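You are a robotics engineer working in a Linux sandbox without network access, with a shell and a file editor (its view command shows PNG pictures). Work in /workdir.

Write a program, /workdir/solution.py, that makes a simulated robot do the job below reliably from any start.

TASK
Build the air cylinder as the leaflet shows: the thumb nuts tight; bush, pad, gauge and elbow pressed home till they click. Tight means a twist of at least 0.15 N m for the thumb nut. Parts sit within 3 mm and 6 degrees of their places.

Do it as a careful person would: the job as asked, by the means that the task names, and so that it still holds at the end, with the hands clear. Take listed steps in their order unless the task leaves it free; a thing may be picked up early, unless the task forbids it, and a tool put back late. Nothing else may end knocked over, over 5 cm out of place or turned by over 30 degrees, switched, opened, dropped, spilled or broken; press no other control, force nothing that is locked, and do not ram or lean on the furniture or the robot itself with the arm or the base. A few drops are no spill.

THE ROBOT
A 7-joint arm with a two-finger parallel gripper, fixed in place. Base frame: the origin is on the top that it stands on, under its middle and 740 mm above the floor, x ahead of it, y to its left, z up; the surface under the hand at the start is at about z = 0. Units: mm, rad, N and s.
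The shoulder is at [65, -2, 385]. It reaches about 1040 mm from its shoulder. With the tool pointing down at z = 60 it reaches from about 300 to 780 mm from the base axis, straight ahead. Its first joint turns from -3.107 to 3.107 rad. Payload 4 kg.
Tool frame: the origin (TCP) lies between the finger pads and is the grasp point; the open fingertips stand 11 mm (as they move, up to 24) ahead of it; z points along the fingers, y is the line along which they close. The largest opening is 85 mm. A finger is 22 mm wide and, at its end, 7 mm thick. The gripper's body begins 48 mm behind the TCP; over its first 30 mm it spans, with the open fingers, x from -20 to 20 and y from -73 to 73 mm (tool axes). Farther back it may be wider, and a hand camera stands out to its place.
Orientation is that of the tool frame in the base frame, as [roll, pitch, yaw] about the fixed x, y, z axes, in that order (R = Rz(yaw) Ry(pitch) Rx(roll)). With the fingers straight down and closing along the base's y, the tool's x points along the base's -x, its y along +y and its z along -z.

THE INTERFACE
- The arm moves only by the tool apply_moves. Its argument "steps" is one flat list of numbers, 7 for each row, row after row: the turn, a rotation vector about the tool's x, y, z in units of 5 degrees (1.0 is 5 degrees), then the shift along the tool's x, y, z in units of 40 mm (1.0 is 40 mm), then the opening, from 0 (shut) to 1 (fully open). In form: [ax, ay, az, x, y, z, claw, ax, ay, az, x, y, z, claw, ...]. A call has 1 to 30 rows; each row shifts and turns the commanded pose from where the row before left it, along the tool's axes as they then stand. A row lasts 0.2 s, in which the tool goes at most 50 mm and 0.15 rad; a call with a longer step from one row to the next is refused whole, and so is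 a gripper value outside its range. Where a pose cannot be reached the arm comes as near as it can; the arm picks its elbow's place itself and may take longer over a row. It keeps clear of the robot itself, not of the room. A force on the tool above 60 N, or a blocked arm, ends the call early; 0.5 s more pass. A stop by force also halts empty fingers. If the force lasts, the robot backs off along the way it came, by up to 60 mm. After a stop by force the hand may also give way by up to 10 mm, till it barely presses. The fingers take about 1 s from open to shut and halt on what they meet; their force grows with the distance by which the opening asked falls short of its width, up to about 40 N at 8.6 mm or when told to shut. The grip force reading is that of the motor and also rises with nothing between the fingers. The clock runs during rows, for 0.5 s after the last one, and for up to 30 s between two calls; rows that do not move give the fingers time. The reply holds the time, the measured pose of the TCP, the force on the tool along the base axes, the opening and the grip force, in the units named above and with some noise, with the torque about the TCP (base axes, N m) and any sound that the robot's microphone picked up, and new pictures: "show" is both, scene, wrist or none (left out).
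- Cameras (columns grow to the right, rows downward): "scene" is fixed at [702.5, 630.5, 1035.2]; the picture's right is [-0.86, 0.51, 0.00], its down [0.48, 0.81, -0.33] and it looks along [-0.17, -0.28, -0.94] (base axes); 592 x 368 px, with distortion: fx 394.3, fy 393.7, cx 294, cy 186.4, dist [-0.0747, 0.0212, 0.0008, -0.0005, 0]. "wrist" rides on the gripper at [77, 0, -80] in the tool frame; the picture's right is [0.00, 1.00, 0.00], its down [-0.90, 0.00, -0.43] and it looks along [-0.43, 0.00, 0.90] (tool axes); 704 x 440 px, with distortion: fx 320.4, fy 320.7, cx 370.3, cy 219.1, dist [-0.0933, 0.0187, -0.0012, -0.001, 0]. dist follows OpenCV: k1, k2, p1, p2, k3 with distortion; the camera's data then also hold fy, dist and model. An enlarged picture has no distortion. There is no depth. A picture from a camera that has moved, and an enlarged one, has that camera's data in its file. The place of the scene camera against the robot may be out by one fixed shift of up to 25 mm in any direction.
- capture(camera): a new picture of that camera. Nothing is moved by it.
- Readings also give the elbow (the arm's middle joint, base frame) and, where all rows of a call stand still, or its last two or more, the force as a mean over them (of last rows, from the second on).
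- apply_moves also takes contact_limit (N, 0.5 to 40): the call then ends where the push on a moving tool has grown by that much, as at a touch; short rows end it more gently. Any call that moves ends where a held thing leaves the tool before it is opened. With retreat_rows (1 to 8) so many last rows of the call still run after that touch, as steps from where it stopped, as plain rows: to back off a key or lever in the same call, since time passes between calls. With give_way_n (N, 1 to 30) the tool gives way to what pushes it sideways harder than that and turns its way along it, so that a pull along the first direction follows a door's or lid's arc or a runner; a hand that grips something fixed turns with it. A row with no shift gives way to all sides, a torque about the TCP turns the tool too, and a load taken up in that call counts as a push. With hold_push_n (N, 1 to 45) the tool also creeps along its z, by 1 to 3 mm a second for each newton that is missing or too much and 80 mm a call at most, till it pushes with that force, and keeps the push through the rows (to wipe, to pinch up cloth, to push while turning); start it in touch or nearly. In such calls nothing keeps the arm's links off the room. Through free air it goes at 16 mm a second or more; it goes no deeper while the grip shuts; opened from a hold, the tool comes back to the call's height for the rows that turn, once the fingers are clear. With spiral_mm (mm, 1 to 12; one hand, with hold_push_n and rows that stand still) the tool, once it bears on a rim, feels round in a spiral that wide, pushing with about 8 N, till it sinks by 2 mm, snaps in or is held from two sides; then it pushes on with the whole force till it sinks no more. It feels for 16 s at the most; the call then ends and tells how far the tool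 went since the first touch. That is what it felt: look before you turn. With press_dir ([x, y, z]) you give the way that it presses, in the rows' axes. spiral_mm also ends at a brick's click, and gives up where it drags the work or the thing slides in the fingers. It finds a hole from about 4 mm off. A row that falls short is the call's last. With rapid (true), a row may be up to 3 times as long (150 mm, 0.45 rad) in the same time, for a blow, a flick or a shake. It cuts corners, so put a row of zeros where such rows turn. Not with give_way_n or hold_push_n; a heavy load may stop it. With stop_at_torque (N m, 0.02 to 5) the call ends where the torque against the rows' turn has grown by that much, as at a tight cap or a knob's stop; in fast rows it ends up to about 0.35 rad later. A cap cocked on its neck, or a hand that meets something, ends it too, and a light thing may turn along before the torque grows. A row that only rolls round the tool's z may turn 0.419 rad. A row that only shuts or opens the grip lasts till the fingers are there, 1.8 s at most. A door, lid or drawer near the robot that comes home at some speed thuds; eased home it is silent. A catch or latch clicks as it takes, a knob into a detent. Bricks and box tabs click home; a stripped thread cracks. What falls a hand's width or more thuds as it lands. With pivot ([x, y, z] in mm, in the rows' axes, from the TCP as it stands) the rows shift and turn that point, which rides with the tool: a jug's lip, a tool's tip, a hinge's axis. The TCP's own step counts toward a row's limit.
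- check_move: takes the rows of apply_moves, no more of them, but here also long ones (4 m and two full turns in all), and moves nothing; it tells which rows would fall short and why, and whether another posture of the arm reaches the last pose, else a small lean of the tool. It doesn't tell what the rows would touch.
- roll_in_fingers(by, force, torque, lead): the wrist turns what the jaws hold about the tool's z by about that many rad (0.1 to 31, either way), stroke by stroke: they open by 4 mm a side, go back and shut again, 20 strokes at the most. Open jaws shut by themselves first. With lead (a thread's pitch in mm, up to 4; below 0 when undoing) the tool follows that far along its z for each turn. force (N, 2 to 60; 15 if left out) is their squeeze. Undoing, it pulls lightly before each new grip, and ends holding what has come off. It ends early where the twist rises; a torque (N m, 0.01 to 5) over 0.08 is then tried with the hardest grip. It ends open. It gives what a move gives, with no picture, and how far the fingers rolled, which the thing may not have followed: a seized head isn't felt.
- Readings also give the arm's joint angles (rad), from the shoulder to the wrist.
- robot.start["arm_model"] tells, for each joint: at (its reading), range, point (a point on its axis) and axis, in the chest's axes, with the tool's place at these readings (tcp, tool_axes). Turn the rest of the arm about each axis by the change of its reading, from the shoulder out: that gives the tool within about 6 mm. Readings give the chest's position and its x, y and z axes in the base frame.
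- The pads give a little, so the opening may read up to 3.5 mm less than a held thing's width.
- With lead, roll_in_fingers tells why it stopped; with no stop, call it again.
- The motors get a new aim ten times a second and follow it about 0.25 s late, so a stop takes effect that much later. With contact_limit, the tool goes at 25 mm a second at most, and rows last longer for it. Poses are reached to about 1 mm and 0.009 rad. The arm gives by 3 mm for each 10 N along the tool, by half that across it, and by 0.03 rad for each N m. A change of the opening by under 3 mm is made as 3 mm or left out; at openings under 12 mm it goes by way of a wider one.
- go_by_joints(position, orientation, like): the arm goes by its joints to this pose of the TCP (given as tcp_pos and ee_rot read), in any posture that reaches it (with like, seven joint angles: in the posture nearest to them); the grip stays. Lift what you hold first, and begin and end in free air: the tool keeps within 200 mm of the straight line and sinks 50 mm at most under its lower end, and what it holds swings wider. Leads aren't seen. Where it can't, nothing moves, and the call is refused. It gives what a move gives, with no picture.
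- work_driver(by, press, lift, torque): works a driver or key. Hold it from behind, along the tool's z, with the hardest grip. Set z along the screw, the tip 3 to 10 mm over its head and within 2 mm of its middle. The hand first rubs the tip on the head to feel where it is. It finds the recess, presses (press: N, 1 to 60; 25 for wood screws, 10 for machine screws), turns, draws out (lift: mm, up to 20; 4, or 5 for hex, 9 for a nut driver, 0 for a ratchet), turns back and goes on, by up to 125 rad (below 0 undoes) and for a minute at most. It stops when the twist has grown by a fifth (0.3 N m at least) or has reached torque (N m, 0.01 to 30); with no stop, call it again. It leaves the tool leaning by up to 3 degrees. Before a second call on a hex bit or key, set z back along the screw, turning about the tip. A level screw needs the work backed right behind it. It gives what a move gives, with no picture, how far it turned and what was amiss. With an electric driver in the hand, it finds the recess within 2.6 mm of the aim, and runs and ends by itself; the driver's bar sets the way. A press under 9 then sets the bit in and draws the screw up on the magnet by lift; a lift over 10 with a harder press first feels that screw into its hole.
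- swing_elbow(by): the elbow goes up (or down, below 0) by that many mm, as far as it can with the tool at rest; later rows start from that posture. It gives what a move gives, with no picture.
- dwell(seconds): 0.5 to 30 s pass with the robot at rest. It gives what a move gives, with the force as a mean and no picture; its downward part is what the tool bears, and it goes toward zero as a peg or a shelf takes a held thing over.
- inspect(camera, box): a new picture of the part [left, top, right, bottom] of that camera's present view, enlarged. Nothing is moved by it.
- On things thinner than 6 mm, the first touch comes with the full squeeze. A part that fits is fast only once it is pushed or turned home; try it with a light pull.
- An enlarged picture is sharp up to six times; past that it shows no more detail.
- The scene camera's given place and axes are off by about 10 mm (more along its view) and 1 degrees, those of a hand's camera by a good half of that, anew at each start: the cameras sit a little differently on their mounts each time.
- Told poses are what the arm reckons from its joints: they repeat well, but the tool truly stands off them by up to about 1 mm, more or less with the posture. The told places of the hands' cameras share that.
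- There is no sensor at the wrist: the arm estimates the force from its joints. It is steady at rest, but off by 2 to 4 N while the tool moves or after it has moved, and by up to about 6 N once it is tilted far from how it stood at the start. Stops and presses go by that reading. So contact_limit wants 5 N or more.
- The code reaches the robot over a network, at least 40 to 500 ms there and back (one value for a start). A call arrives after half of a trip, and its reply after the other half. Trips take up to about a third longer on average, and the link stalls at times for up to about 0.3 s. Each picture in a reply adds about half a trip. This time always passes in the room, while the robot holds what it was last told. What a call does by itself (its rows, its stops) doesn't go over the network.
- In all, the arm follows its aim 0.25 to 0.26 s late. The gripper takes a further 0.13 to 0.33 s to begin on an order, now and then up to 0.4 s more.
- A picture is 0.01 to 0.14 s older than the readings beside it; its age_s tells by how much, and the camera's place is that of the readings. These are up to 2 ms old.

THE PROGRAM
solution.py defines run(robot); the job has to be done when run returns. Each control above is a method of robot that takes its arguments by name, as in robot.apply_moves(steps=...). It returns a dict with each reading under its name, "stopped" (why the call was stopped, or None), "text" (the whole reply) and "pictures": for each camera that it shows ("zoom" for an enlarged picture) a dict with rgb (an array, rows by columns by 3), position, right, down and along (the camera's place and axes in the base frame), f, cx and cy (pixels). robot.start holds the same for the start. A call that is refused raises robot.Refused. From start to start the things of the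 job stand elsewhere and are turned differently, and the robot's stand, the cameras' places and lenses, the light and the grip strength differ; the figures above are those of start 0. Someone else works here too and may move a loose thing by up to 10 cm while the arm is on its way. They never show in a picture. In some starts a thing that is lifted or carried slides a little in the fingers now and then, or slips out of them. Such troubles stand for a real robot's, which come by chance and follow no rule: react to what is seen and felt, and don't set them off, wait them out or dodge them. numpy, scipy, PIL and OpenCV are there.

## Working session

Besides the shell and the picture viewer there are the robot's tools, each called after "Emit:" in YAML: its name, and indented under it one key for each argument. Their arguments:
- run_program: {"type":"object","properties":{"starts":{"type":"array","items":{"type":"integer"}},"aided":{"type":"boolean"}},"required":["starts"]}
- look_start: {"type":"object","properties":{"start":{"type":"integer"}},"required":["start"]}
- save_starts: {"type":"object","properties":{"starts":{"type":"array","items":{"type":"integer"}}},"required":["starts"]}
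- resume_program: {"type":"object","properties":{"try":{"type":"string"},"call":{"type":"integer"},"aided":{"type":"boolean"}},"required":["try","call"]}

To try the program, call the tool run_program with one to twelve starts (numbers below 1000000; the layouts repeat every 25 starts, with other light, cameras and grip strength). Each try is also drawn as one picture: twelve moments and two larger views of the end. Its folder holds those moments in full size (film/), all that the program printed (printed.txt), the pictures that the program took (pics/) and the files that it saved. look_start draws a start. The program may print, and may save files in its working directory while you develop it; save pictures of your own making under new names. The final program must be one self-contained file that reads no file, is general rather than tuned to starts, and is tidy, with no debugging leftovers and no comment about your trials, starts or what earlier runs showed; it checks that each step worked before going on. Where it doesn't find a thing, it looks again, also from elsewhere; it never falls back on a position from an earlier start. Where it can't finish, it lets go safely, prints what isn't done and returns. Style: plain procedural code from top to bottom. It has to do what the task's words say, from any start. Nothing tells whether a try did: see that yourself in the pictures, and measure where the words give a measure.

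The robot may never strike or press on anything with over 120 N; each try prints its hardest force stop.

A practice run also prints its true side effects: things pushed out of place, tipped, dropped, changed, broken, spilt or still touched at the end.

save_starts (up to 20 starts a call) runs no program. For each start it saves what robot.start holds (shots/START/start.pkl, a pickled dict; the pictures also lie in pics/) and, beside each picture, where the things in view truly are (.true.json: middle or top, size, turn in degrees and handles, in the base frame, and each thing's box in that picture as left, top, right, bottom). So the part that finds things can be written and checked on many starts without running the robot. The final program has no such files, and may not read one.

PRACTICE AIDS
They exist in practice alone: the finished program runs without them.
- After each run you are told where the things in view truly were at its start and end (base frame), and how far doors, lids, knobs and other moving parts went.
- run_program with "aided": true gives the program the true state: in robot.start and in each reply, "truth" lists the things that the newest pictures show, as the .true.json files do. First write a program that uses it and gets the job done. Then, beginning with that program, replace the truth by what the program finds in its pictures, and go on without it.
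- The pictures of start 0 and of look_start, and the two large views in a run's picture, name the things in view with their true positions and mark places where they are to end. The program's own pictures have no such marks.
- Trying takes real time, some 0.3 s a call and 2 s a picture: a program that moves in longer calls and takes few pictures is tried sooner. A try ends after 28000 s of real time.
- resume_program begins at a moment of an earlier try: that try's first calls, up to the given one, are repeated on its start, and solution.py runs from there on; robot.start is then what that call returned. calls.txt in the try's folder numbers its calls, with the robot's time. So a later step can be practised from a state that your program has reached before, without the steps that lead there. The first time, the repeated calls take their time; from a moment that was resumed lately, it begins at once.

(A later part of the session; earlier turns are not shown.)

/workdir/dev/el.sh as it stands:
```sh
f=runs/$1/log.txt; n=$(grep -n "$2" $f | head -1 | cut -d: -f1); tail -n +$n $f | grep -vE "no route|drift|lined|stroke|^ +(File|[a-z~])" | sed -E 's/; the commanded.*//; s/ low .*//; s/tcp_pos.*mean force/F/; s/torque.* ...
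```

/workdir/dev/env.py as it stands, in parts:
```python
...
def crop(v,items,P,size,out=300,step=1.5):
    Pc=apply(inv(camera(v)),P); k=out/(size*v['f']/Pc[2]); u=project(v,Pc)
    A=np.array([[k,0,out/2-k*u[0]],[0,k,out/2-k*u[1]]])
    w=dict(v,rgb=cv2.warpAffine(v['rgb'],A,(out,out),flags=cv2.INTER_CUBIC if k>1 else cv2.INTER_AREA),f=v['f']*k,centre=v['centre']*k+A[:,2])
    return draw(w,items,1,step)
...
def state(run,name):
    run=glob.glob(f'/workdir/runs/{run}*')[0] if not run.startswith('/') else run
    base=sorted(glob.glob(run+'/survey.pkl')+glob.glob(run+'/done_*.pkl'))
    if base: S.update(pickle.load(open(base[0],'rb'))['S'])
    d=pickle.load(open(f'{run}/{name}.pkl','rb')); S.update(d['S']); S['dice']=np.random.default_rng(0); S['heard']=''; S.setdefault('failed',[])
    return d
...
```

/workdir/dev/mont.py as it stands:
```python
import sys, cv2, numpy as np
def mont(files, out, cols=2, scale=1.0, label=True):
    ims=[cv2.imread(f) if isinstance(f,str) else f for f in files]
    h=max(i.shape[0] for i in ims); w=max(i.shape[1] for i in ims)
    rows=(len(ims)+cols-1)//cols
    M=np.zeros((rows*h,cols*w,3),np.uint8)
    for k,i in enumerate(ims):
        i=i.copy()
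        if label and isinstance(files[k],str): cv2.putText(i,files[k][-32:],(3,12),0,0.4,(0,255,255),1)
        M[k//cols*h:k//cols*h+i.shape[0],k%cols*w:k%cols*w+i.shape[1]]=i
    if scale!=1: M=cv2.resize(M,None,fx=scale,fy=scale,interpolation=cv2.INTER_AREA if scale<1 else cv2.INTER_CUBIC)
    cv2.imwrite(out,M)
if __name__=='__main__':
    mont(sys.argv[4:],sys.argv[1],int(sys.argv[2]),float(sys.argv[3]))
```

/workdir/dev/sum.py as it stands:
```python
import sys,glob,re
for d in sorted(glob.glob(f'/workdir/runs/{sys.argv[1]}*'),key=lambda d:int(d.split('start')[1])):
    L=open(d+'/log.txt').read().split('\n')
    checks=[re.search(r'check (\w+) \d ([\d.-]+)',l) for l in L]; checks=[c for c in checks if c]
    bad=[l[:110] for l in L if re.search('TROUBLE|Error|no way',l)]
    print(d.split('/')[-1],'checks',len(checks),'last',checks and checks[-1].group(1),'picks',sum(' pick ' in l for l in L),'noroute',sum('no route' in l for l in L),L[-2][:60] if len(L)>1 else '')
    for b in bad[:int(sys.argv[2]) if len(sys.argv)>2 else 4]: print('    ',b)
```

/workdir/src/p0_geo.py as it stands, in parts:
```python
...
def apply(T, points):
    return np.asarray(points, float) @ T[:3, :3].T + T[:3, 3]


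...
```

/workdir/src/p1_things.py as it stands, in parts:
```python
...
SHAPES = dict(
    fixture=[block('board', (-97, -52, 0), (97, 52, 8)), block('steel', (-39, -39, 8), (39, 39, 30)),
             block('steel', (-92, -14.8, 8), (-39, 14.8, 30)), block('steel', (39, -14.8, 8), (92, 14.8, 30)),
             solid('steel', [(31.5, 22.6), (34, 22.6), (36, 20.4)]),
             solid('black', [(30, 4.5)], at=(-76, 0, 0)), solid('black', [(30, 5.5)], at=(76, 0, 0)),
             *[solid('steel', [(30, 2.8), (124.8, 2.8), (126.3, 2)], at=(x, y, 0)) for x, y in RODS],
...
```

Emit:
run_program:
  starts: [5,6,7,12,14,15,16,18,21,24]
  aided: true

```text
start 5: the program ran to its end; ended at 1399 s after 755 calls; force stops 0; side effects: none; picture: runs/035_start5/film.png
truly, at the start (base frame, mm): clear barrel middle [188.0, 376.0, 44.0], turned -22.0 degrees; piston middle [417.0, 135.0, 66.0], turned 33.0 degrees; stop tube middle [248.0, 417.0, 19.0], turned -7.0 degrees; bumper ring middle [450.0, 435.0, 5.0], turned -19.0 degrees; return spring middle [563.0, 131.0, 22.0], turned -15.0 degrees; front cap middle [668.0, 401.0, 26.0], turned 72.0 degrees; thumb nut middle [867.0, 190.0, 11.0], turned 51.0 degrees; thumb nut middle [466.0, 305.0, 19.0], turned 88.0 degrees; thumb nut middle [639.0, 297.0, 11.0], turned 87.0 degrees; thumb nut middle [822.0, 439.0, 11.0], turned -172.0 degrees; guide bush middle [177.0, 301.0, 13.0], turned 14.0 degrees; rod pad middle [692.0, 262.0, 19.0], turned 102.0 degrees; small gauge middle [548.0, 163.0, 17.0], turned 113.0 degrees; port elbow middle [510.0, 437.0, 19.0], turned 89.0 degrees; piston board middle [283.0, 324.0, 14.0], turned 8.0 degrees; air cylinder leaflet middle [492.0, 578.0, 133.0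], turned -2.0 degrees
truly, at the end (base frame, mm): clear barrel middle [521.0, 277.0, 65.0], turned -98.0 degrees; piston middle [521.0, 277.0, 102.0], turned 48.0 degrees; front cap middle [520.0, 277.0, 111.0], turned 90.0 degrees; thumb nut middle [625.0, 1.0, 11.0], turned -115.0 degrees; thumb nut middle [533.0, -83.0, 11.0], turned -30.0 degrees; thumb nut middle [489.0, 246.0, 127.0], turned 152.0 degrees; thumb nut middle [544.0, 213.0, 11.0], turned -48.0 degrees; guide bush middle [177.0, 301.0, 13.0], turned 14.0 degrees; rod pad middle [692.0, 262.0, 19.0], turned 102.0 degrees; small gauge middle [545.0, 158.0, 17.0], turned 112.0 degrees; port elbow middle [510.0, 437.0, 19.0], turned 89.0 degrees; nut board middle [742.0, 287.0, 11.0], turned 0.0 degrees
Trying again: the nut slipped out of the fingers.
Trying again: the nut slipped out of the fingers.
Trying again: the nut did not run down.
Stopped: the nut would not go into its place.
Not done: nut, nut, nut, bush, pad, gauge, elbow, tightening the thumb nuts.

start 6: the program ran to its end; ended at 2113 s after 1033 calls; force stops 0; side effects: none; picture: runs/035_start6/film.png
truly, at the start (base frame, mm): clear barrel middle [586.0, 298.0, 35.0], turned 171.0 degrees; piston middle [633.0, 301.0, 59.0], turned 65.0 degrees; stop tube middle [564.0, 106.0, 10.0], turned 143.0 degrees; bumper ring middle [754.0, 35.0, 5.0], turned 134.0 degrees; return spring middle [598.0, 45.0, 22.0], turned 1.0 degrees; front cap middle [423.0, 248.0, 20.0], turned 85.0 degrees; thumb nut middle [466.0, 131.0, 19.0], turned -46.0 degrees; thumb nut middle [586.0, 233.0, 11.0], turned -95.0 degrees; thumb nut middle [314.0, -14.0, 11.0], turned 168.0 degrees; thumb nut middle [418.0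, 109.0, 11.0], turned 130.0 degrees; guide bush middle [515.0, 15.0, 13.0], turned -63.0 degrees; rod pad middle [208.0, -47.0, 10.0], turned 40.0 degrees; small gauge middle [304.0, 302.0, 17.0], turned -141.0 degrees; port elbow middle [207.0, 304.0, 19.0], turned 42.0 degrees; nut board middle [308.0, 163.0, 11.0], turned -180.0 degrees
truly, at the end (base frame, mm): front cap middle [530.0, 172.0, 111.0], turned 90.0 degrees; thumb nut middle [561.0, 204.0, 126.0], turned 75.0 degrees; thumb nut middle [499.0, 142.0, 126.0], turned -112.0 degrees; thumb nut middle [499.0, 204.0, 126.0], turned 105.0 degrees; thumb nut middle [561.0, 142.0, 126.0], turned 81.0 degrees; guide bush middle [530.0, 172.0, 125.0], turned 177.0 degrees; rod pad middle [530.0, 173.0, 168.0], turned 41.0 degrees; small gauge middle [606.0, 173.0, 37.0], turned 128.0 degrees; port elbow middle [454.0, 178.0, 39.0], turned -178.0 degrees; nut board middle [308.0, 163.0, 11.0], turned -180.0 degrees; air cylinder leaflet middle [567.0, -134.0, 133.0], turned -180.0 degrees; piston board middle [797.0, 209.0, 14.0], turned -174.0 degrees
The air cylinder is built.

start 7: the program ran to its end; ended at 2687 s after 1198 calls; force stops 0; side effects: none; picture: runs/035_start7/film.png
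truly, at the start (base frame, mm): clear barrel middle [294.0, -180.0, 35.0], turned 52.0 degrees; stop tube middle [559.0, -38.0, 10.0], turned -143.0 degrees; bumper ring middle [357.0, -126.0, 5.0], turned 92.0 degrees; return spring middle [494.0, -230.0, 22.0], turned -143.0 degrees; front cap middle [376.0, -283.0, 17.0], turned 136.0 degrees; thumb nut middle [862.0, -174.0, 11.0], turned 15.0 degrees; thumb nut middle [421.0, -202.0, 11.0], turned -172.0 degrees; thumb nut middle [556.0, 55.0, 11.0], turned -12.0 degrees; thumb nut middle [628.0, -52.0, 11.0], turned -161.0 degrees; guide bush middle [482.0, 138.0, 13.0], turned -25.0 degrees; rod pad middle [765.0, -305.0, 10.0], turned -96.0 degrees; small gauge middle [698.0, -187.0, 26.0], turned -120.0 degrees; port elbow middle [545.0, -343.0, 9.0], turned 20.0 degrees; air cylinder leaflet middle [718.0, 107.0, 133.0], turned -46.0 degrees; piston board middle [313.0, 69.0, 14.0], turned -57.0 degrees; nut board middle [657.0, -251.0, 11.0], turned -45.0 degrees
truly, at the end (base frame, mm): clear barrel middle [493.0, -101.0, 65.0], turned 36.0 degrees; piston middle [494.0, -101.0, 102.0], turned -49.0 degrees; front cap middle [493.0, -101.0, 111.0], turned 135.0 degrees; thumb nut middle [493.0, -57.0, 126.0], turned 118.0 degrees; thumb nut middle [449.0, -101.0, 126.0], turned 170.0 degrees; thumb nut middle [493.0, -145.0, 126.0], turned 81.0 degrees; thumb nut middle [537.0, -101.0, 126.0], turned 147.0 degrees; guide bush middle [493.0, -101.0, 125.0], turned 32.0 degrees; rod pad middle [494.0, -101.0, 168.0], turned -65.0 degrees; small gauge middle [439.0, -47.0, 37.0], turned 60.0 degrees; port elbow middle [543.0, -159.0, 39.0], turned -45.0 degrees; nut board middle [657.0, -251.0,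 11.0], turned -45.0 degrees; air cylinder leaflet middle [718.0, 107.0, 133.0], turned -46.0 degrees; piston board middle [313.0, 69.0, 14.0], turned -57.0 degrees
The air cylinder is built.

start 12: the program ran to its end; ended at 1864 s after 965 calls; force stops 0; side effects: none; picture: runs/035_start12/film.png
truly, at the start (base frame, mm): clear barrel middle [285.0, 251.0, 44.0], turned 75.0 degrees; piston middle [469.0, 187.0, 66.0], turned -151.0 degrees; stop tube middle [176.0, 381.0, 19.0], turned -76.0 degrees; bumper ring middle [543.0, 434.0, 5.0], turned -35.0 degrees; return spring middle [239.0, 380.0, 31.0], turned 78.0 degrees; front cap middle [733.0, 73.0, 17.0], turned -75.0 degrees; thumb nut middle [564.0, 327.0, 19.0], turned 132.0 degrees; thumb nut middle [582.0, 120.0, 11.0], turned -174.0 degrees; thumb nut middle [642.0, 280.0, 11.0], turned 10.0 degrees; thumb nut middle [606.0, 401.0, 11.0], turned 152.0 degrees; guide bush middle [473.0, 385.0, 13.0], turned 172.0 degrees; rod pad middle [601.0, 231.0, 18.0], turned 131.0 degrees; small gauge middle [873.0, 284.0, 17.0], turned -57.0 degrees; port elbow middle [781.0, 295.0, 18.0], turned -154.0 degrees; solenoid coil middle [91.0, 379.0, 22.0], turned 0.0 degrees; solenoid coil middle [91.0, 317.0, 22.0], turned 0.0 degrees
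truly, at the end (base frame, mm): clear barrel middle [521.0, 277.0, 65.0], turned 30.0 degrees; piston middle [521.0, 277.0, 102.0], turned -151.0 degrees; front cap middle [521.0, 277.0, 111.0], turned -90.0 degrees; thumb nut middle [489.0, 308.0, 126.0], turned 66.0 degrees; thumb nut middle [551.0, 246.0, 126.0], turned 130.0 degrees; thumb nut middle [489.0, 246.0, 126.0], turned -5.0 degrees; thumb nut middle [551.0, 308.0, 126.0], turned 119.0 degrees; guide bush middle [521.0, 277.0, 125.0], turned -47.0 degrees; rod pad middle [521.0, 277.0, 168.0], turned -139.0 degrees; small gauge middle [444.0, 277.0, 37.0], turned -115.0 degrees; port elbow middle [596.0, 271.0, 39.0], turned 3.0 degrees; nut board middle [742.0, 287.0, 11.0], turned 0.0 degrees; air cylinder leaflet middle [512.0, 572.0, 133.0], turned 1.0 degrees; piston board middle [263.0, 285.0, 14.0], turned 13.0 degrees
Trying again: the elbow slipped out of the fingers.
The air cylinder is built.

start 14: the program ran to its end; ended at 2201 s after 1030 calls; force stops 0; side effects: none; picture: runs/035_start14/film.png
truly, at the start (base frame, mm): clear barrel middle [387.0, -59.0, 44.0], turned -127.0 degrees; piston middle [457.0, 173.0, 14.0], turned 19.0 degrees; stop tube middle [573.0, 21.0, 10.0], turned 76.0 degrees; bumper ring middle [518.0, -69.0, 10.0], turned -170.0 degrees; return spring middle [370.0, -233.0, 22.0], turned 138.0 degrees; front cap middle [747.0, -254.0, 26.0], turned 64.0 degrees; thumb nut middle [579.0, -322.0, 11.0], turned -16.0 degrees; thumb nut middle [691.0, -146.0, 11.0], turned 42.0 degrees; thumb nut middle [612.0, -28.0, 11.0], turned -80.0 degrees; thumb nut middle [621.0, -96.0, 11.0], turned 118.0 degrees; guide bush middle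 [490.0, -214.0, 13.0], turned 3.0 degrees; rod pad middle [418.0, -320.0, 10.0], turned 156.0 degrees; small gauge middle [848.0, -314.0, 17.0], turned 146.0 degrees; port elbow middle [654.0, -67.0, 9.0], turned -88.0 degrees; solenoid coil middle [332.0, 204.0, 22.0], turned -45.0 degrees; solenoid coil middle [289.0, 160.0, 22.0], turned -45.0 degrees
truly, at the end (base frame, mm): front cap middle [564.0, -171.0, 111.0], turned 45.0 degrees; thumb nut middle [607.0, -172.0, 126.0], turned -29.0 degrees; thumb nut middle [520.0, -172.0, 126.0], turned 10.0 degrees; thumb nut middle [564.0, -216.0, 126.0], turned -135.0 degrees; thumb nut middle [564.0, -128.0, 126.0], turned -122.0 degrees; guide bush middle [564.0, -171.0, 125.0], turned 61.0 degrees; rod pad middle [564.0, -171.0, 168.0], turned -173.0 degrees; small gauge middle [510.0, -118.0, 37.0], turned 101.0 degrees; port elbow middle [387.0, -380.0, 9.0], turned 67.0 degrees; piston board middle [347.0, -32.0, 14.0], turned -35.0 degrees
Trying again: the nut slipped out of the fingers.
Stopped: the elbow would not go into its place.
Not done: elbow.

start 15: the program ran to its end; ended at 2195 s after 901 calls; force stops 0; side effects: none; picture: runs/035_start15/film.png
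truly, at the start (base frame, mm): clear barrel middle [820.0, -40.0, 35.0], turned 69.0 degrees; piston middle [573.0, 42.0, 66.0], turned 19.0 degrees; stop tube middle [639.0, 0.0, 10.0], turned -2.0 degrees; bumper ring middle [462.0, 290.0, 5.0], turned -56.0 degrees; return spring middle [698.0, 104.0, 31.0], turned 156.0 degrees; front cap middle [446.0, 64.0, 17.0], turned -180.0 degrees; thumb nut middle [399.0, 272.0, 11.0], turned -179.0 degrees; thumb nut middle [604.0, 334.0, 11.0], turned 171.0 degrees; thumb nut middle [620.0, 264.0, 11.0], turned 86.0 degrees; thumb nut middle [424.0, 182.0, 11.0], turned 36.0 degrees; guide bush middle [690.0, 335.0, 13.0], turned 65.0 degrees; rod pad middle [388.0, 405.0, 10.0], turned -125.0 degrees; small gauge middle [526.0, 110.0, 17.0], turned -15.0 degrees; port elbow middle [215.0, -1.0, 17.0], turned 69.0 degrees; air cylinder leaflet middle [530.0, -133.0, 133.0], turned 180.0 degrees; nut board middle [305.0, 101.0, 11.0], turned 180.0 degrees
truly, at the end (base frame, mm): clear barrel middle [530.0, 173.0, 65.0], turned -172.0 degrees; front cap middle [530.0, 173.0, 111.0], turned 180.0 degrees; thumb nut middle [499.0, 204.0, 126.0], turned 90.0 degrees; thumb nut middle [561.0, 142.0, 126.0], turned 101.0 degrees; thumb nut middle [499.0, 142.0, 126.0], turned 36.0 degrees; thumb nut middle [561.0, 204.0, 126.0], turned 78.0 degrees; guide bush middle [530.0, 173.0, 125.0], turned 35.0 degrees; rod pad middle [531.0, 173.0, 168.0], turned -155.0 degrees; small gauge middle [606.0, 173.0, 37.0], turned 90.0 degrees; port elbow middle [215.0, -1.0, 17.0], turned 69.0 degrees; nut board middle [305.0, 101.0, 11.0], turned 180.0 degrees
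Trying again: the nut slipped out of the fingers.
Stopped: the elbow would not go into its place.
Not done: elbow.

start 16: the program ran to its end; ended at 1972 s after 1012 calls; force stops 0; side effects: none; picture: runs/035_start16/film.png
truly, at the start (base frame, mm): piston middle [313.0, 51.0, 66.0], turned 42.0 degrees; bumper ring middle [324.0, 421.0, 5.0], turned -31.0 degrees; return spring middle [391.0, 136.0, 22.0], turned 130.0 degrees; front cap middle [400.0, 409.0, 17.0], turned 90.0 degrees; thumb nut middle [489.0, 443.0, 11.0], turned -125.0 degrees; thumb nut middle [592.0, 229.0, 20.0], turned -11.0 degrees; thumb nut middle [533.0, 178.0, 11.0], turned -47.0 degrees; thumb nut middle [656.0, 455.0, 11.0], turned -65.0 degrees; guide bush middle [479.0, 308.0, 21.0], turned 5.0 degrees; rod pad middle [769.0, 215.0, 10.0], turned 174.0 degrees; small gauge middle [762.0, 403.0, 17.0], turned -143.0 degrees; port elbow middle [599.0, 286.0, 18.0], turned -19.0 degrees; nut board middle [642.0, 287.0, 11.0], turned 0.0 degrees; piston board middle [198.0, 287.0, 14.0], turned 0.0 degrees
truly, at the end (base frame, mm): clear barrel middle [420.0, 277.0, 65.0], turned 140.0 degrees; piston middle [421.0, 277.0, 102.0], turned 73.0 degrees; front cap middle [421.0, 277.0, 111.0], turned 90.0 degrees; thumb nut middle [451.0, 246.0, 126.0], turned -48.0 degrees; thumb nut middle [451.0, 308.0, 126.0], turned -26.0 degrees; thumb nut middle [389.0, 246.0, 126.0], turned -129.0 degrees; thumb nut middle [389.0, 308.0, 126.0], turned 11.0 degrees; guide bush middle [421.0, 277.0, 125.0], turned -114.0 degrees; rod pad middle [421.0, 277.0, 168.0], turned -154.0 degrees; small gauge middle [344.0, 277.0, 37.0], turned 157.0 degrees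; port elbow middle [496.0, 271.0, 39.0], turned 0.0 degrees; nut board middle [642.0, 287.0, 11.0], turned 0.0 degrees; air cylinder leaflet middle [441.0, 597.0, 133.0], turned 0.0 degrees; piston board middle [198.0, 287.0, 14.0], turned 0.0 degrees
Trying again: the bush slipped out of the fingers.
The air cylinder is built.

start 18: the program ran to its end; ended at 2183 s after 1115 calls; force stops 0; side effects: none; picture: runs/035_start18/film.png
truly, at the start (base frame, mm): clear barrel middle [375.0, 391.0, 40.0], turned -82.0 degrees; piston middle [306.0, 81.0, 66.0], turned 172.0 degrees; stop tube middle [570.0, 409.0, 10.0], turned 0.0 degrees; bumper ring middle [499.0, 284.0, 10.0], turned 22.0 degrees; return spring middle [547.0, 46.0, 22.0], turned 113.0 degrees; front cap middle [665.0, 351.0, 17.0], turned -24.0 degrees; thumb nut middle [751.0, 48.0, 11.0], turned 123.0 degrees; thumb nut middle [538.0, 109.0, 11.0], turned -18.0 degrees; thumb nut middle [699.0, 68.0, 11.0], turned 79.0 degrees; thumb nut middle [566.0, 341.0, 11.0], turned 21.0 degrees; guide bush middle [479.0, 358.0, 13.0], turned 111.0 degrees; rod pad middle [774.0, 275.0, 19.0], turned -99.0 degrees; small gauge middle [833.0, 56.0, 17.0], turned -64.0 degrees; port elbow middle [866.0, 397.0, 9.0], turned 22.0 degrees
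truly, at the end (base frame, mm): front cap middle [570.0, 227.0, 111.0], turned 0.0 degrees; thumb nut middle [539.0, 258.0, 126.0], turned -48.0 degrees; thumb nut middle [601.0, 258.0, 126.0], turned -14.0 degrees; thumb nut middle [601.0, 196.0, 126.0], turned 46.0 degrees; thumb nut middle [539.0, 196.0, 126.0], turned -58.0 degrees; guide bush middle [571.0, 228.0, 125.0], turned 96.0 degrees; rod pad middle [571.0, 228.0, 168.0], turned -96.0 degrees; small gauge middle [494.0, 227.0, 37.0], turned -93.0 degrees; port elbow middle [549.0, -82.0, 11.0], turned 5.0 degrees; piston board middle [318.0, 250.0, 14.0], turned -1.0 degrees; nut board middle [828.0, 258.0, 11.0], turned -4.0 degrees
Trying again: the nut slipped out of the fingers.
Stopped: the elbow would not go into its place.
Not done: elbow.

start 21: the program ran to its end; ended at 1205 s after 665 calls; force stops 0; side effects: none; picture: runs/035_start21/film.png
truly, at the start (base frame, mm): clear barrel middle [316.0, -204.0, 35.0], turned 104.0 degrees; piston middle [591.0, 3.0, 17.0], turned 150.0 degrees; stop tube middle [581.0, -234.0, 18.0], turned -36.0 degrees; bumper ring middle [352.0, -57.0, 14.0], turned 40.0 degrees; return spring middle [615.0, -17.0, 22.0], turned 81.0 degrees; front cap middle [442.0, -260.0, 17.0], turned -3.0 degrees; thumb nut middle [684.0, -87.0, 11.0], turned 76.0 degrees; thumb nut middle [667.0, -38.0, 11.0], turned 17.0 degrees; thumb nut middle [577.0, -412.0, 11.0], turned -1.0 degrees; thumb nut middle [941.0, -178.0, 11.0], turned -98.0 degrees; guide bush middle [373.0, 145.0, 13.0], turned 37.0 degrees; rod pad middle [760.0, -333.0, 19.0], turned -40.0 degrees; small gauge middle [718.0, -174.0, 17.0], turned 36.0 degrees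; port elbow middle [625.0, -454.0, 18.0], turned 99.0 degrees; piston board middle [414.0, -8.0, 14.0], turned -45.0 degrees
truly, at the end (base frame, mm): clear barrel middle [564.0, -172.0, 65.0], turned 105.0 degrees; piston middle [564.0, -172.0, 102.0], turned 138.0 degrees; front cap middle [565.0, -172.0, 111.0], turned 45.0 degrees; thumb nut middle [535.0, -172.0, 126.0], turned -24.0 degrees; thumb nut middle [400.0, -381.0, 11.0], turned 64.0 degrees; thumb nut middle [273.0, -406.0, 11.0], turned -17.0 degrees; thumb nut middle [941.0, -178.0, 11.0], turned -98.0 degrees; rod pad middle [760.0, -333.0, 19.0], turned -40.0 degrees; small gauge middle [718.0, -174.0, 17.0], turned 36.0 degrees; port elbow middle [625.0, -454.0, 18.0], turned 99.0 degrees; nut board middle [728.0, -322.0, 11.0], turned -45.0 degrees; piston board middle [414.0, -8.0, 14.0], turned -45.0 degrees
Trying again: the nut slipped out of the fingers.
Trying again: the nut did not run down.
Stopped: the nut would not go into its place.
Not done: nut, nut, nut, nut, bush, pad, gauge, elbow, tightening the thumb nuts.

start 24: the program ran to its end; ended at 1880 s after 903 calls; force stops 0; side effects: none; picture: runs/035_start24/film.png
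truly, at the start (base frame, mm): clear barrel middle [381.0, 401.0, 35.0], turned 137.0 degrees; piston middle [151.0, 461.0, 66.0], turned -115.0 degrees; stop tube middle [256.0, 299.0, 19.0], turned -62.0 degrees; bumper ring middle [284.0, 428.0, 5.0], turned -14.0 degrees; return spring middle [381.0, 182.0, 16.0], turned -3.0 degrees; front cap middle [798.0, 248.0, 17.0], turned 79.0 degrees; thumb nut middle [699.0, 324.0, 20.0], turned 8.0 degrees; thumb nut middle [701.0, 77.0, 11.0], turned -49.0 degrees; thumb nut middle [460.0, 184.0, 11.0], turned 24.0 degrees; thumb nut middle [695.0, 428.0, 11.0], turned -96.0 degrees; guide bush middle [296.0, 247.0, 22.0], turned 126.0 degrees; rod pad middle [447.0, 76.0, 10.0], turned -81.0 degrees; small gauge middle [493.0, 342.0, 17.0], turned 61.0 degrees; port elbow middle [526.0, 441.0, 18.0], turned -49.0 degrees; nut board middle [642.0, 287.0, 11.0], turned 0.0 degrees
truly, at the end (base frame, mm): clear barrel middle [420.0, 276.0, 65.0], turned 108.0 degrees; piston middle [421.0, 276.0, 102.0], turned -145.0 degrees; front cap middle [421.0, 276.0, 111.0], turned 90.0 degrees; thumb nut middle [451.0, 308.0, 126.0], turned -46.0 degrees; thumb nut middle [389.0, 308.0, 126.0], turned -78.0 degrees; thumb nut middle [389.0, 246.0, 126.0], turned 72.0 degrees; thumb nut middle [451.0, 246.0, 126.0], turned -129.0 degrees; guide bush middle [421.0, 276.0, 125.0], turned -25.0 degrees; rod pad middle [421.0, 276.0, 168.0], turned -35.0 degrees; port elbow middle [496.0, 271.0, 39.0], turned -1.0 degrees; nut board middle [642.0, 287.0, 11.0], turned 0.0 degrees; air cylinder leaflet middle [419.0, 589.0, 133.0], turned 1.0 degrees; piston board middle [213.0, 241.0, 14.0], turned 12.0 degrees
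The air cylinder is built.
```

```bash
cd /workdir; python3 dev/sum.py 035 3; sh dev/el.sh 035_start21 "check cap" 75 150
```

```text
035_start5 checks 7 last nut picks 25 noroute 4 [755 1399s] end real 1905.61 cpu 160.72
     [94 220s] TROUBLE the nut slipped out of the fingers
     [308 616s] TROUBLE the nut slipped out of the fingers
     [396 831s] TROUBLE the nut did not run down
035_start6 checks 15 last elbow picks 22 noroute 4 [1033 2112s] end real 2865.94 cpu 129.07
     [935 1906s] no way to [237.4 269.3  84.1]
035_start7 checks 14 last elbow picks 19 noroute 4 [1198 2686s] end real 3841.23 cpu 129.39
     [57 192s] no way to [ 302.6 -164.5  128.3]
     [63 210s] no way to [ 281.  -192.4  128.7]
035_start12 checks 15 last elbow picks 20 noroute 7 [965 1864s] end real 2646.12 cpu 147.99
     [886 1729s] TROUBLE the elbow slipped out of the fingers
035_start14 checks 13 last gauge picks 20 noroute 26 [1030 2200s] end real 3026.48 cpu 224.91
     [283 577s] TROUBLE the nut slipped out of the fingers
     [958 1971s] no way to [ 462.5 -356.6   51.3]
     [964 1990s] no way to [ 463.  -356.9   50.9]
035_start15 checks 13 last gauge picks 15 noroute 31 [901 2195s] end real 3067.22 cpu 208.72
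     [387 1007s] TROUBLE the nut slipped out of the fingers
     [823 1894s] no way to [224.5  23.9  91.2]
     [829 1916s] no way to [224.3  23.9  90.4]
035_start16 checks 16 last elbow picks 23 noroute 2 [1012 1972s] end real 2728.36 cpu 117.96
     [796 1584s] TROUBLE the bush slipped out of the fingers
035_start18 checks 13 last gauge picks 28 noroute 2 [1115 2183s] end real 2968.33 cpu 134.23
     [382 910s] TROUBLE the nut slipped out of the fingers
         raise LookupError(f'the {kind} would not go into its place')
     LookupError: the elbow would not go into its place
035_start21 checks 6 last cap picks 24 noroute 0 [665 1205s] end real 1642.90 cpu 163.58
     [307 622s] TROUBLE the nut slipped out of the fingers
     [336 668s] TROUBLE the nut did not run down
         raise LookupError(f'the {kind} would not go into its place')
035_start24 checks 16 last elbow picks 18 noroute 4 [903 1880s] end real 2638.67 cpu 109.51
[293 593s] check cap 2 1.78 [0.5 0.6 0.5] [ 0.4 -0.1 0. ]
[297 599s] locate nut 91 [1.83, 1.8, 1.17]
[297 599s] at [684.6 -86.9 0. ] tilt 3.46
[297 599s] plan seat 2.51 22.20 [0, 0] -121.13
[300 610s] pick nut agree 0.91 merit 0.89 shift [-0. 0.1 -0.1] open 36.20
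[303 615s] gripped 21.20 of 22.20 off [-0.3 -0.6 -1.3] 35.70
[306 619s] < apply_moves stopped in row 6: the held thing left the tool
[307 622s] TROUBLE the nut slipped out of the fingers
[311 631s] locate nut 91 [1.2, 1.15, 1.11, 1.08]
[311 631s] at [ 691.2 -107.2 -1.1] tilt 17.30
[311 631s] plan seat 2.01 22.20 [17, 0] -160.24
[313 634s] pick nut agree 0.58 merit 0.53 shift [ 0.3 0.4 -0. ] open 36.20
[316 638s] gripped 21.20 of 22.20 off [ 0.1 -0.1 -0.4] 35.90
[323 649s] load nut 0.55 0.61 shift [-0.7 0.6 1.7] turn [-0.1 -3.5 -0. ] w 21.20
[325 651s] lowered to 123.07 of 116 off [0.6 0. ] F [-1.9 -1.6 1.2]
[336 668s] TROUBLE the nut did not run down
[341 677s] locate nut 91 [0.78, 0.78, 0.72, 0.71]
[345 682s] locate nut 340 [0.13]
[349 687s] locate nut 91 [1.84, 1.84, 1.39]
[349 687s] at [667.2 -35.1 -0.6] tilt 8.35
[349 687s] plan bench 1.94 22.20 [23, 15] -151.29
[351 701s] pick nut agree 0.66 merit 0.73 shift [ 0.2 0.4 -0. ] open 36.20
[354 705s] gripped 22.10 of 22.20 off [-0.3 0.1 0.4] 35.80
[359 717s] load nut 0.92 0.92 shift [ 0.1 0.6 -1.1] turn [ 0.1 7.6 -0. ] w 22.10
[368 729s] locate nut 91 [0.14]
[372 736s] locate nut 340 [0.1]
[376 744s] locate nut 91 [1.85, 1.85, 1.03, 0.93]
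[376 744s] at [ 577.2 -412. 0.1] tilt 0.10
[376 744s] plan bench 1.24 22.20 [0, 0] 36.39
[378 756s] pick nut agree 0.86 merit 0.85 shift [-0. -0.2 -0.1] open 36.20
[381 760s] gripped 21.20 of 22.20 off [-0.1 -0.4 -0.3] 35.70
[385 766s] load nut 0.87 0.87 shift [-0.6 0.6 0.5] turn [-0.1 -0.5 -0. ] w 21.20
[396 783s] locate nut 91 [0.16]
[400 791s] locate nut 340 [0.15]
[404 797s] locate nut 91 [1.95, 1.92, 1.13, 1.09]
[404 797s] at [ 395.2 -398.2 -0.2] tilt 0.47
[404 797s] plan bench 1.24 22.20 [0, 0] -6.80
[406 805s] pick nut agree 0.85 merit 0.87 shift [ 0.3 -0.1 -0. ] open 36.20
[409 809s] gripped 22.10 of 22.20 off [-0.1 0.6 -0.8] 35.90
[413 813s] load nut 0.89 0.88 shift [ 0.1 0.5 -0.1] turn [-0.1 -0.7 -0. ] w 22.10
[422 825s] locate nut 91 [0.15]
[426 831s] locate nut 340 [-0.04]
[430 838s] locate nut 91 [1.96, 1.92, 1.24]
[430 838s] at [ 453.8 -366.3 0.4] tilt 0.47
[430 838s] plan bench 1.23 22.20 [0, 0] 7.97
[432 846s] pick nut agree 0.85 merit 0.82 shift [ 0.1 -0.2 -0.1] open 36.20
[435 850s] gripped 22.10 of 22.20 off [-0.5 -0. 0.1] 35.50
[439 854s] load nut 0.90 0.90 shift [-0.5 0.6 0.7] turn [ 0. -0.3 0. ] w 22.10
[450 869s] locate nut 91 [0.15]
[454 874s] locate nut 340 [0.05]
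[458 881s] locate nut 91 [1.92, 1.9, 1.22, 1.13]
[458 881s] at [ 413.8 -377.5 0. ] tilt 0.79
[458 881s] plan bench 1.24 22.20 [0, 0] -5.13
[460 890s] pick nut agree 0.85 merit 0.86 shift [ 0.1 0. -0. ] open 36.20
[463 894s] gripped 22.10 of 22.20 off [-0.5 0.6 -0.4] 35.90
[467 898s] load nut 0.90 0.90 shift [-0.1 0.6 1.2] turn [ 0. -0.4 0. ] w 22.10
[477 911s] locate nut 91 [0.13]
[481 917s] locate nut 340 [0.15]
[485 924s] locate nut 91 [1.96, 1.95, 1.08]
[485 924s] at [ 394.9 -397.5 0.3] tilt 0.42
[485 924s] plan bench 1.24 22.20 [0, 0] -46.24
[487 931s] pick nut agree 0.84 merit 0.84 shift [ 0.3 -0.2 -0.1] open 36.20
[490 936s] gripped 22.10 of 22.20 off [ 0.2 0.1 -0.3] 36.10
[494 940s] load nut 0.88 0.88 shift [-0.4 0.6 0.4] turn [ 0.1 -0.5 -0. ] w 22.10
[505 954s] locate nut 91 [0.16]
[509 960s] locate nut 340 [0.12]
[513 966s] locate nut 91 [1.96, 1.96, 1.16, 1.07]
[513 966s] at [ 448.2 -365.9 0.2] tilt 0.45
[513 966s] plan bench 1.24 22.20 [0, 0] -1.15
[515 973s] pick nut agree 0.86 merit 0.84 shift [-0.2 -0.1 -0. ] open 36.20
[518 978s] gripped 22.10 of 22.20 off [ 0.5 0.2 -0.1] 36.40
[522 982s] load nut 0.91 0.90 shift [-0.1 0.6 0.5] turn [ 0. -0.5 -0. ] w 22.10
[533 998s] locate nut 91 [0.13]
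[537 1005s] locate nut 340 [0.12]
[541 1012s] locate nut 91 [1.93, 1.93, 1.23, 1.1]
```

```bash
cd /workdir && grep -n "" runs/035_start21/log.txt | sed -n '/\[316 /,/\[345 /p' | cut -c1-220; echo; sh dev/el.sh 035_start5 "check cap" 70 150 | awk 'NR<60'
```

```text
139:[316 638s] gripped 21.20 of 22.20 off [ 0.1 -0.1 -0.4] 35.90
140:[323 649s] load nut 0.55 0.61 shift [-0.7  0.6  1.7] turn [-0.1 -3.5 -0. ] w 21.20
141:[323 649s] drift [ 0.2  0.  -0.3] 0.72
142:[324 650s] lined [ 0.3 -0.3  0.1] F [-2.2 -1.6 -2.1]
143:[325 651s] lowered to 123.07 of 116 off [0.6 0. ] F [-1.9 -1.6  1.2]
144:[333 665s] stroke 3.37 [ 521.1 -171.3  156.4] 19.60 [-2.4 -0.9  0.5] [ 0.2  0.9  1.   1.7 -0.9  1.  -1. ]
145:[336 668s] TROUBLE the nut did not run down
146:[341 677s] locate nut 91.00 [0.78, 0.78, 0.72, 0.71]
147:[345 682s] locate nut 340 [0.13]

[275 555s] check cap 2 1.81 [ 0.2 -0.6 -0.1] [ 0.2 -0.2 0.1]
[279 565s] locate nut 91 [1.63, 1.12, 1.1, 1.03]
[279 565s] at [649.7 296.8 10.8] tilt 90.06
[279 565s] plan bench 1.60 22.20 [0, 0] -94.64
[281 572s] pick nut agree 0.83 merit 0.74 shift [-0.4 -0.2 0.1] open 36.20
[284 576s] gripped 21.10 of 22.20 off [ 0.5 0.8 -1. ] 44.70
[288 583s] load nut 0.86 0.86 shift [-0.2 -0.1 1.2] turn [ 0. -1.7 -0. ] w 21.10
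[299 597s] locate nut 91 [1.61, 1.61, 1.16, 1.13]
[299 597s] at [608.4 67. 10. ] tilt 89.80
[299 597s] plan bench 3.44 22.20 [30, 60] 157.80
[301 603s] pick nut agree 0.87 merit 0.76 shift [-0. -0.4 0.2] open 36.20
[304 607s] gripped 21.10 of 22.20 off [ 0.1 0.1 -0.2] 44.70
[307 613s] < apply_moves stopped in row 17: the held thing left the tool
[308 616s] TROUBLE the nut slipped out of the fingers
[312 624s] locate nut 91 [-0.36]
[316 630s] locate nut 340 [1.67, 1.15, 1.13, 1.08]
[316 630s] at [707.7 83.6 4.8] tilt 64.51
[320 638s] locate nut 91 [1.81, 1.8, 1.12, 1.12]
[320 638s] at [707.8 83.6 5.5] tilt 64.31
[320 638s] plan seat 4 22.20 [4, 60] 159.45
[322 645s] pick nut agree 0.89 merit 0.83 shift [ 0.1 -0.1 -0. ] open 36.20
[325 649s] gripped 21.80 of 22.20 off [ 0.3 -0.2 0. ] 45.20
[333 663s] load nut 0.78 0.78 shift [-0.7 -0. 1.8] turn [ 0. -6.4 0.1] w 21.80
[335 666s] lowered to 122.50 of 116 off [-0.5 0.5] F [-2.7 2.3 -5.2]
[362 775s] check nut 2 1.66 [-0.1 -0.3 0.2] [ 0.3 0.2 -1.1]
[366 781s] locate nut 91 [1.97, 1.96, 1.21, 1.2]
[366 781s] at [823.3 439.3 -0.5] tilt 0.54
[366 781s] plan seat 4.11 22.20 [45, 45] 78.11
[368 788s] pick nut agree 0.93 merit 0.76 shift [ 0.5 0.8 -0. ] open 36.20
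[371 792s] gripped 21.80 of 22.20 off [-0.2 -0.5 0.1] 44.60
[379 805s] load nut 0.82 0.75 shift [-1.8 -0.1 2.8] turn [ 0. 4. -0.] w 21.80
[383 810s] lowered to 125.23 of 116 off [0.6 0. ] F [ 0.6 -1.2 -3.1]
[396 831s] TROUBLE the nut did not run down
[400 838s] locate nut 91 [-0.15]
[405 844s] locate nut 340 [-0.06]
[409 853s] locate nut 91 [1.69, 1.19, 1.17, 1.16]
[409 853s] at [526.1 -70.9 5.8] tilt 66.65
[409 853s] plan bench 3.08 22.20 [22, 45] -157.25
[411 861s] pick nut agree 0.97 merit 0.88 shift [-0.5 0.1 0.2] open 36.20
[414 865s] gripped 21.80 of 22.20 off [ 0.1 -0.4 0.1] 44.60
[418 872s] load nut 0.81 0.83 shift [ 0.9 -0.2 0.1] turn [-0. 3.8 -0. ] w 21.80
[430 893s] locate nut 91 [-0.14]
[434 899s] locate nut 340 [-0.08]
[438 907s] locate nut 91 [1.97, 1.96, 1.25]
[438 907s] at [525.8 -69.3 -0.3] tilt 0.19
[438 907s] plan bench 1.24 22.20 [0, 0] -118.54
[440 915s] pick nut agree 0.85 merit 0.85 shift [ 0.1 0. -0. ] open 36.20
[443 919s] gripped 21.80 of 22.20 off [ 0.1 -0.2 -0.3] 44.80
[447 923s] load nut 0.88 0.88 shift [-0.9 -0.2 0.8] turn [ 0.1 -0.5 0. ] w 21.80
[457 936s] locate nut 91 [-0.14]
[461 943s] locate nut 340 [-0.09]
[465 952s] locate nut 91 [1.95, 1.95, 1.19, 0.99]
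[465 952s] at [867.5 189.9 0.3] tilt 0.13
[465 952s] plan bench 2.20 22.20 [30, 30] -167.24
[468 964s] pick nut agree 0.89 merit 0.74 shift [ 0.1 -0.1 -0.1] open 36.20
[471 968s] gripped 21.80 of 22.20 off [-0.2 -0.5 -0.3] 45
[476 978s] load nut 0.92 0.92 shift [-0.9 -0.2 1.8] turn [ 0.1 0.3 -0. ] w 21.80
[485 990s] locate nut 91 [-0.14]
[489 996s] locate nut 340 [-0.03]
```

```bash
cd /workdir && grep -n "" runs/035_start5/log.txt | sed -n '/\[371 /,/\[400 /p' | cut -c1-220; grep -h "lowered to" runs/035_*/log.txt | grep "of 116" | cut -c1-100; cat > /tmp/e.py <<'E'
exec(open('/workdir/dev/env.py').read())
out=[]
for run,name in (('035_start21','load323'),('035_start21','locate311'),('035_start21','locate341'),('035_start5','load379'),('035_start5','locate400')):
    d=state(run,name)
    for v in d['views'][:2]:
        if name.startswith('load'):
            T=v['tool']@d['found']; out.append(crop(v,[(SHAPES['nut'],T)],apply(T,Z*10),60,400)); out.append(crop(v,[],apply(T,Z*10),60,400))
        else:
            T=max(d['found'],key=lambda f:f[0])[1]; out.append(crop(v,[(SHAPES['nut'],T)],apply(T,Z*10),80,400))
cv2.imwrite('/tmp/a.png',np.vstack([np.hstack(out[:5]),np.hstack(out[5:10])]))
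E
python3 /tmp/e.py
```

```text
172:[371 792s] gripped 21.80 of 22.20 off [-0.2 -0.5  0.1] 44.60
173:[379 805s] load nut 0.82 0.75 shift [-1.8 -0.1  2.8] turn [ 0.  4. -0.] w 21.80
174:[379 805s] drift [-0.4  0.   0.2] 0.90
175:[382 808s] lined [ 0.5  0.1 -0.2] F [-0.4 -0.5 -3.8]
176:[383 810s] lowered to 125.23 of 116 off [0.6 0. ] F [ 0.6 -1.2 -3.1]
177:[393 828s] stroke 3.37 [551.7 309.4 156.3] 19.50 [-1.1  0.7 -1.6] [ 1.   1.1  1.   1.3 -0.9  1.2 -1. ]
178:[396 831s] TROUBLE the nut did not run down
179:[400 838s] locate nut 91.00 [-0.15]
[255 483s] lowered to 121.75 of 116 off [-0.2 -0. ] F [ 0.2 -1.1  0.5]
[298 612s] lowered to 121.96 of 116 off [-0.2 -0.4] F [-0.7 -0.5  1.7]
[346 748s] lowered to 121.69 of 116 off [-0.1  0. ] F [-0.3 -1.9  0.5]
[393 882s] lowered to 121.92 of 116 off [ 0.5 -0.3] F [-0.9 -0.4  0.5]
[334 672s] lowered to 123.19 of 116 off [-0.7 -1.2] F [ 0.  -1.6 -0.7]
[379 807s] lowered to 124.66 of 116 off [ 0.5 -0.2] F [ 0.  -1.9 -1.1]
[423 950s] lowered to 120.93 of 116 off [-0.6 -0.6] F [-3.3  0.2 -1.2]
[491 1124s] lowered to 121.61 of 116 off [-1.  -0.9] F [ 0.2 -1.5  0.3]
[256 580s] lowered to 121.69 of 116 off [-0.6  0.1] F [-2.2 -1.6  0.5]
[302 726s] lowered to 121.53 of 116 off [-1.   0.3] F [-0.4 -1.4  0.5]
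[346 867s] lowered to 121.97 of 116 off [-0.7  0.8] F [-1.6 -1.   1.6]
[407 1043s] lowered to 121.26 of 116 off [-0.3  0.6] F [ 0.1 -0.9 -0.8]
[256 482s] lowered to 125.20 of 116 off [0.3 0.7] F [ 1.   0.5 -0.3]
[303 609s] lowered to 122.20 of 116 off [-0.8 -0.4] F [-1.   1.2  1.2]
[380 816s] lowered to 122.21 of 116 off [-1.  -0.3] F [0.3 1.1 0. ]
[470 1030s] lowered to 125.97 of 116 off [ 0.7 -0.4] F [2.1 2.9 2.3]
[250 494s] lowered to 122.34 of 116 off [ 0.7 -1.9] F [-1.5  0.5  0.9]
[296 631s] lowered to 122.16 of 116 off [ 0.1 -1.3] F [-1.2 -1.2  2.4]
[341 770s] lowered to 121.44 of 116 off [-0.7 -1.1] F [ 0.   0.1 -0.3]
[427 993s] lowered to 118.00 of 116 off [ 0.3 -2.3] F [ 3.1 -1.   3.5]
[325 651s] lowered to 123.07 of 116 off [0.6 0. ] F [-1.9 -1.6  1.2]
[258 553s] lowered to 121.72 of 116 off [-0.8  1.2] F [-0.6  2.6  2.5]
[305 690s] lowered to 122.23 of 116 off [-1.1  0.6] F [0.  0.5 1.7]
[349 829s] lowered to 124.26 of 116 off [-0.4  1.2] F [0.4 1.5 1.4]
[397 976s] lowered to 121.98 of 116 off [-0.7  1.4] F [0.4 0.7 2. ]
[335 666s] lowered to 122.50 of 116 off [-0.5  0.5] F [-2.7  2.3 -5.2]
[383 810s] lowered to 125.23 of 116 off [0.6 0. ] F [ 0.6 -1.2 -3.1]
[252 486s] lowered to 121.28 of 116 off [-0.3  0.9] F [0.6 0.7 0.7]
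[300 624s] lowered to 121.50 of 116 off [-1.1  1.2] F [0.5 2.7 0. ]
[373 830s] lowered to 121.38 of 116 off [-1.   1.4] F [-1.   1.7  1. ]
[463 1046s] lowered to 121.19 of 116 off [-0.2  1.3] F [2.6 4.1 1.4]
[293 700s] lowered to 122.62 of 116 off [-0.4  0.5] F [-0.4  0.8  2.2]
[340 844s] lowered to 121.91 of 116 off [-0.9  0.2] F [ 0.3 -1.   2.5]
[387 998s] lowered to 121.07 of 116 off [-1.1  0.3] F [-2.1  1.   2.7]
[435 1151s] lowered to 121.74 of 116 off [-1.3  0.5] F [-2.4  2.   2.9]
```

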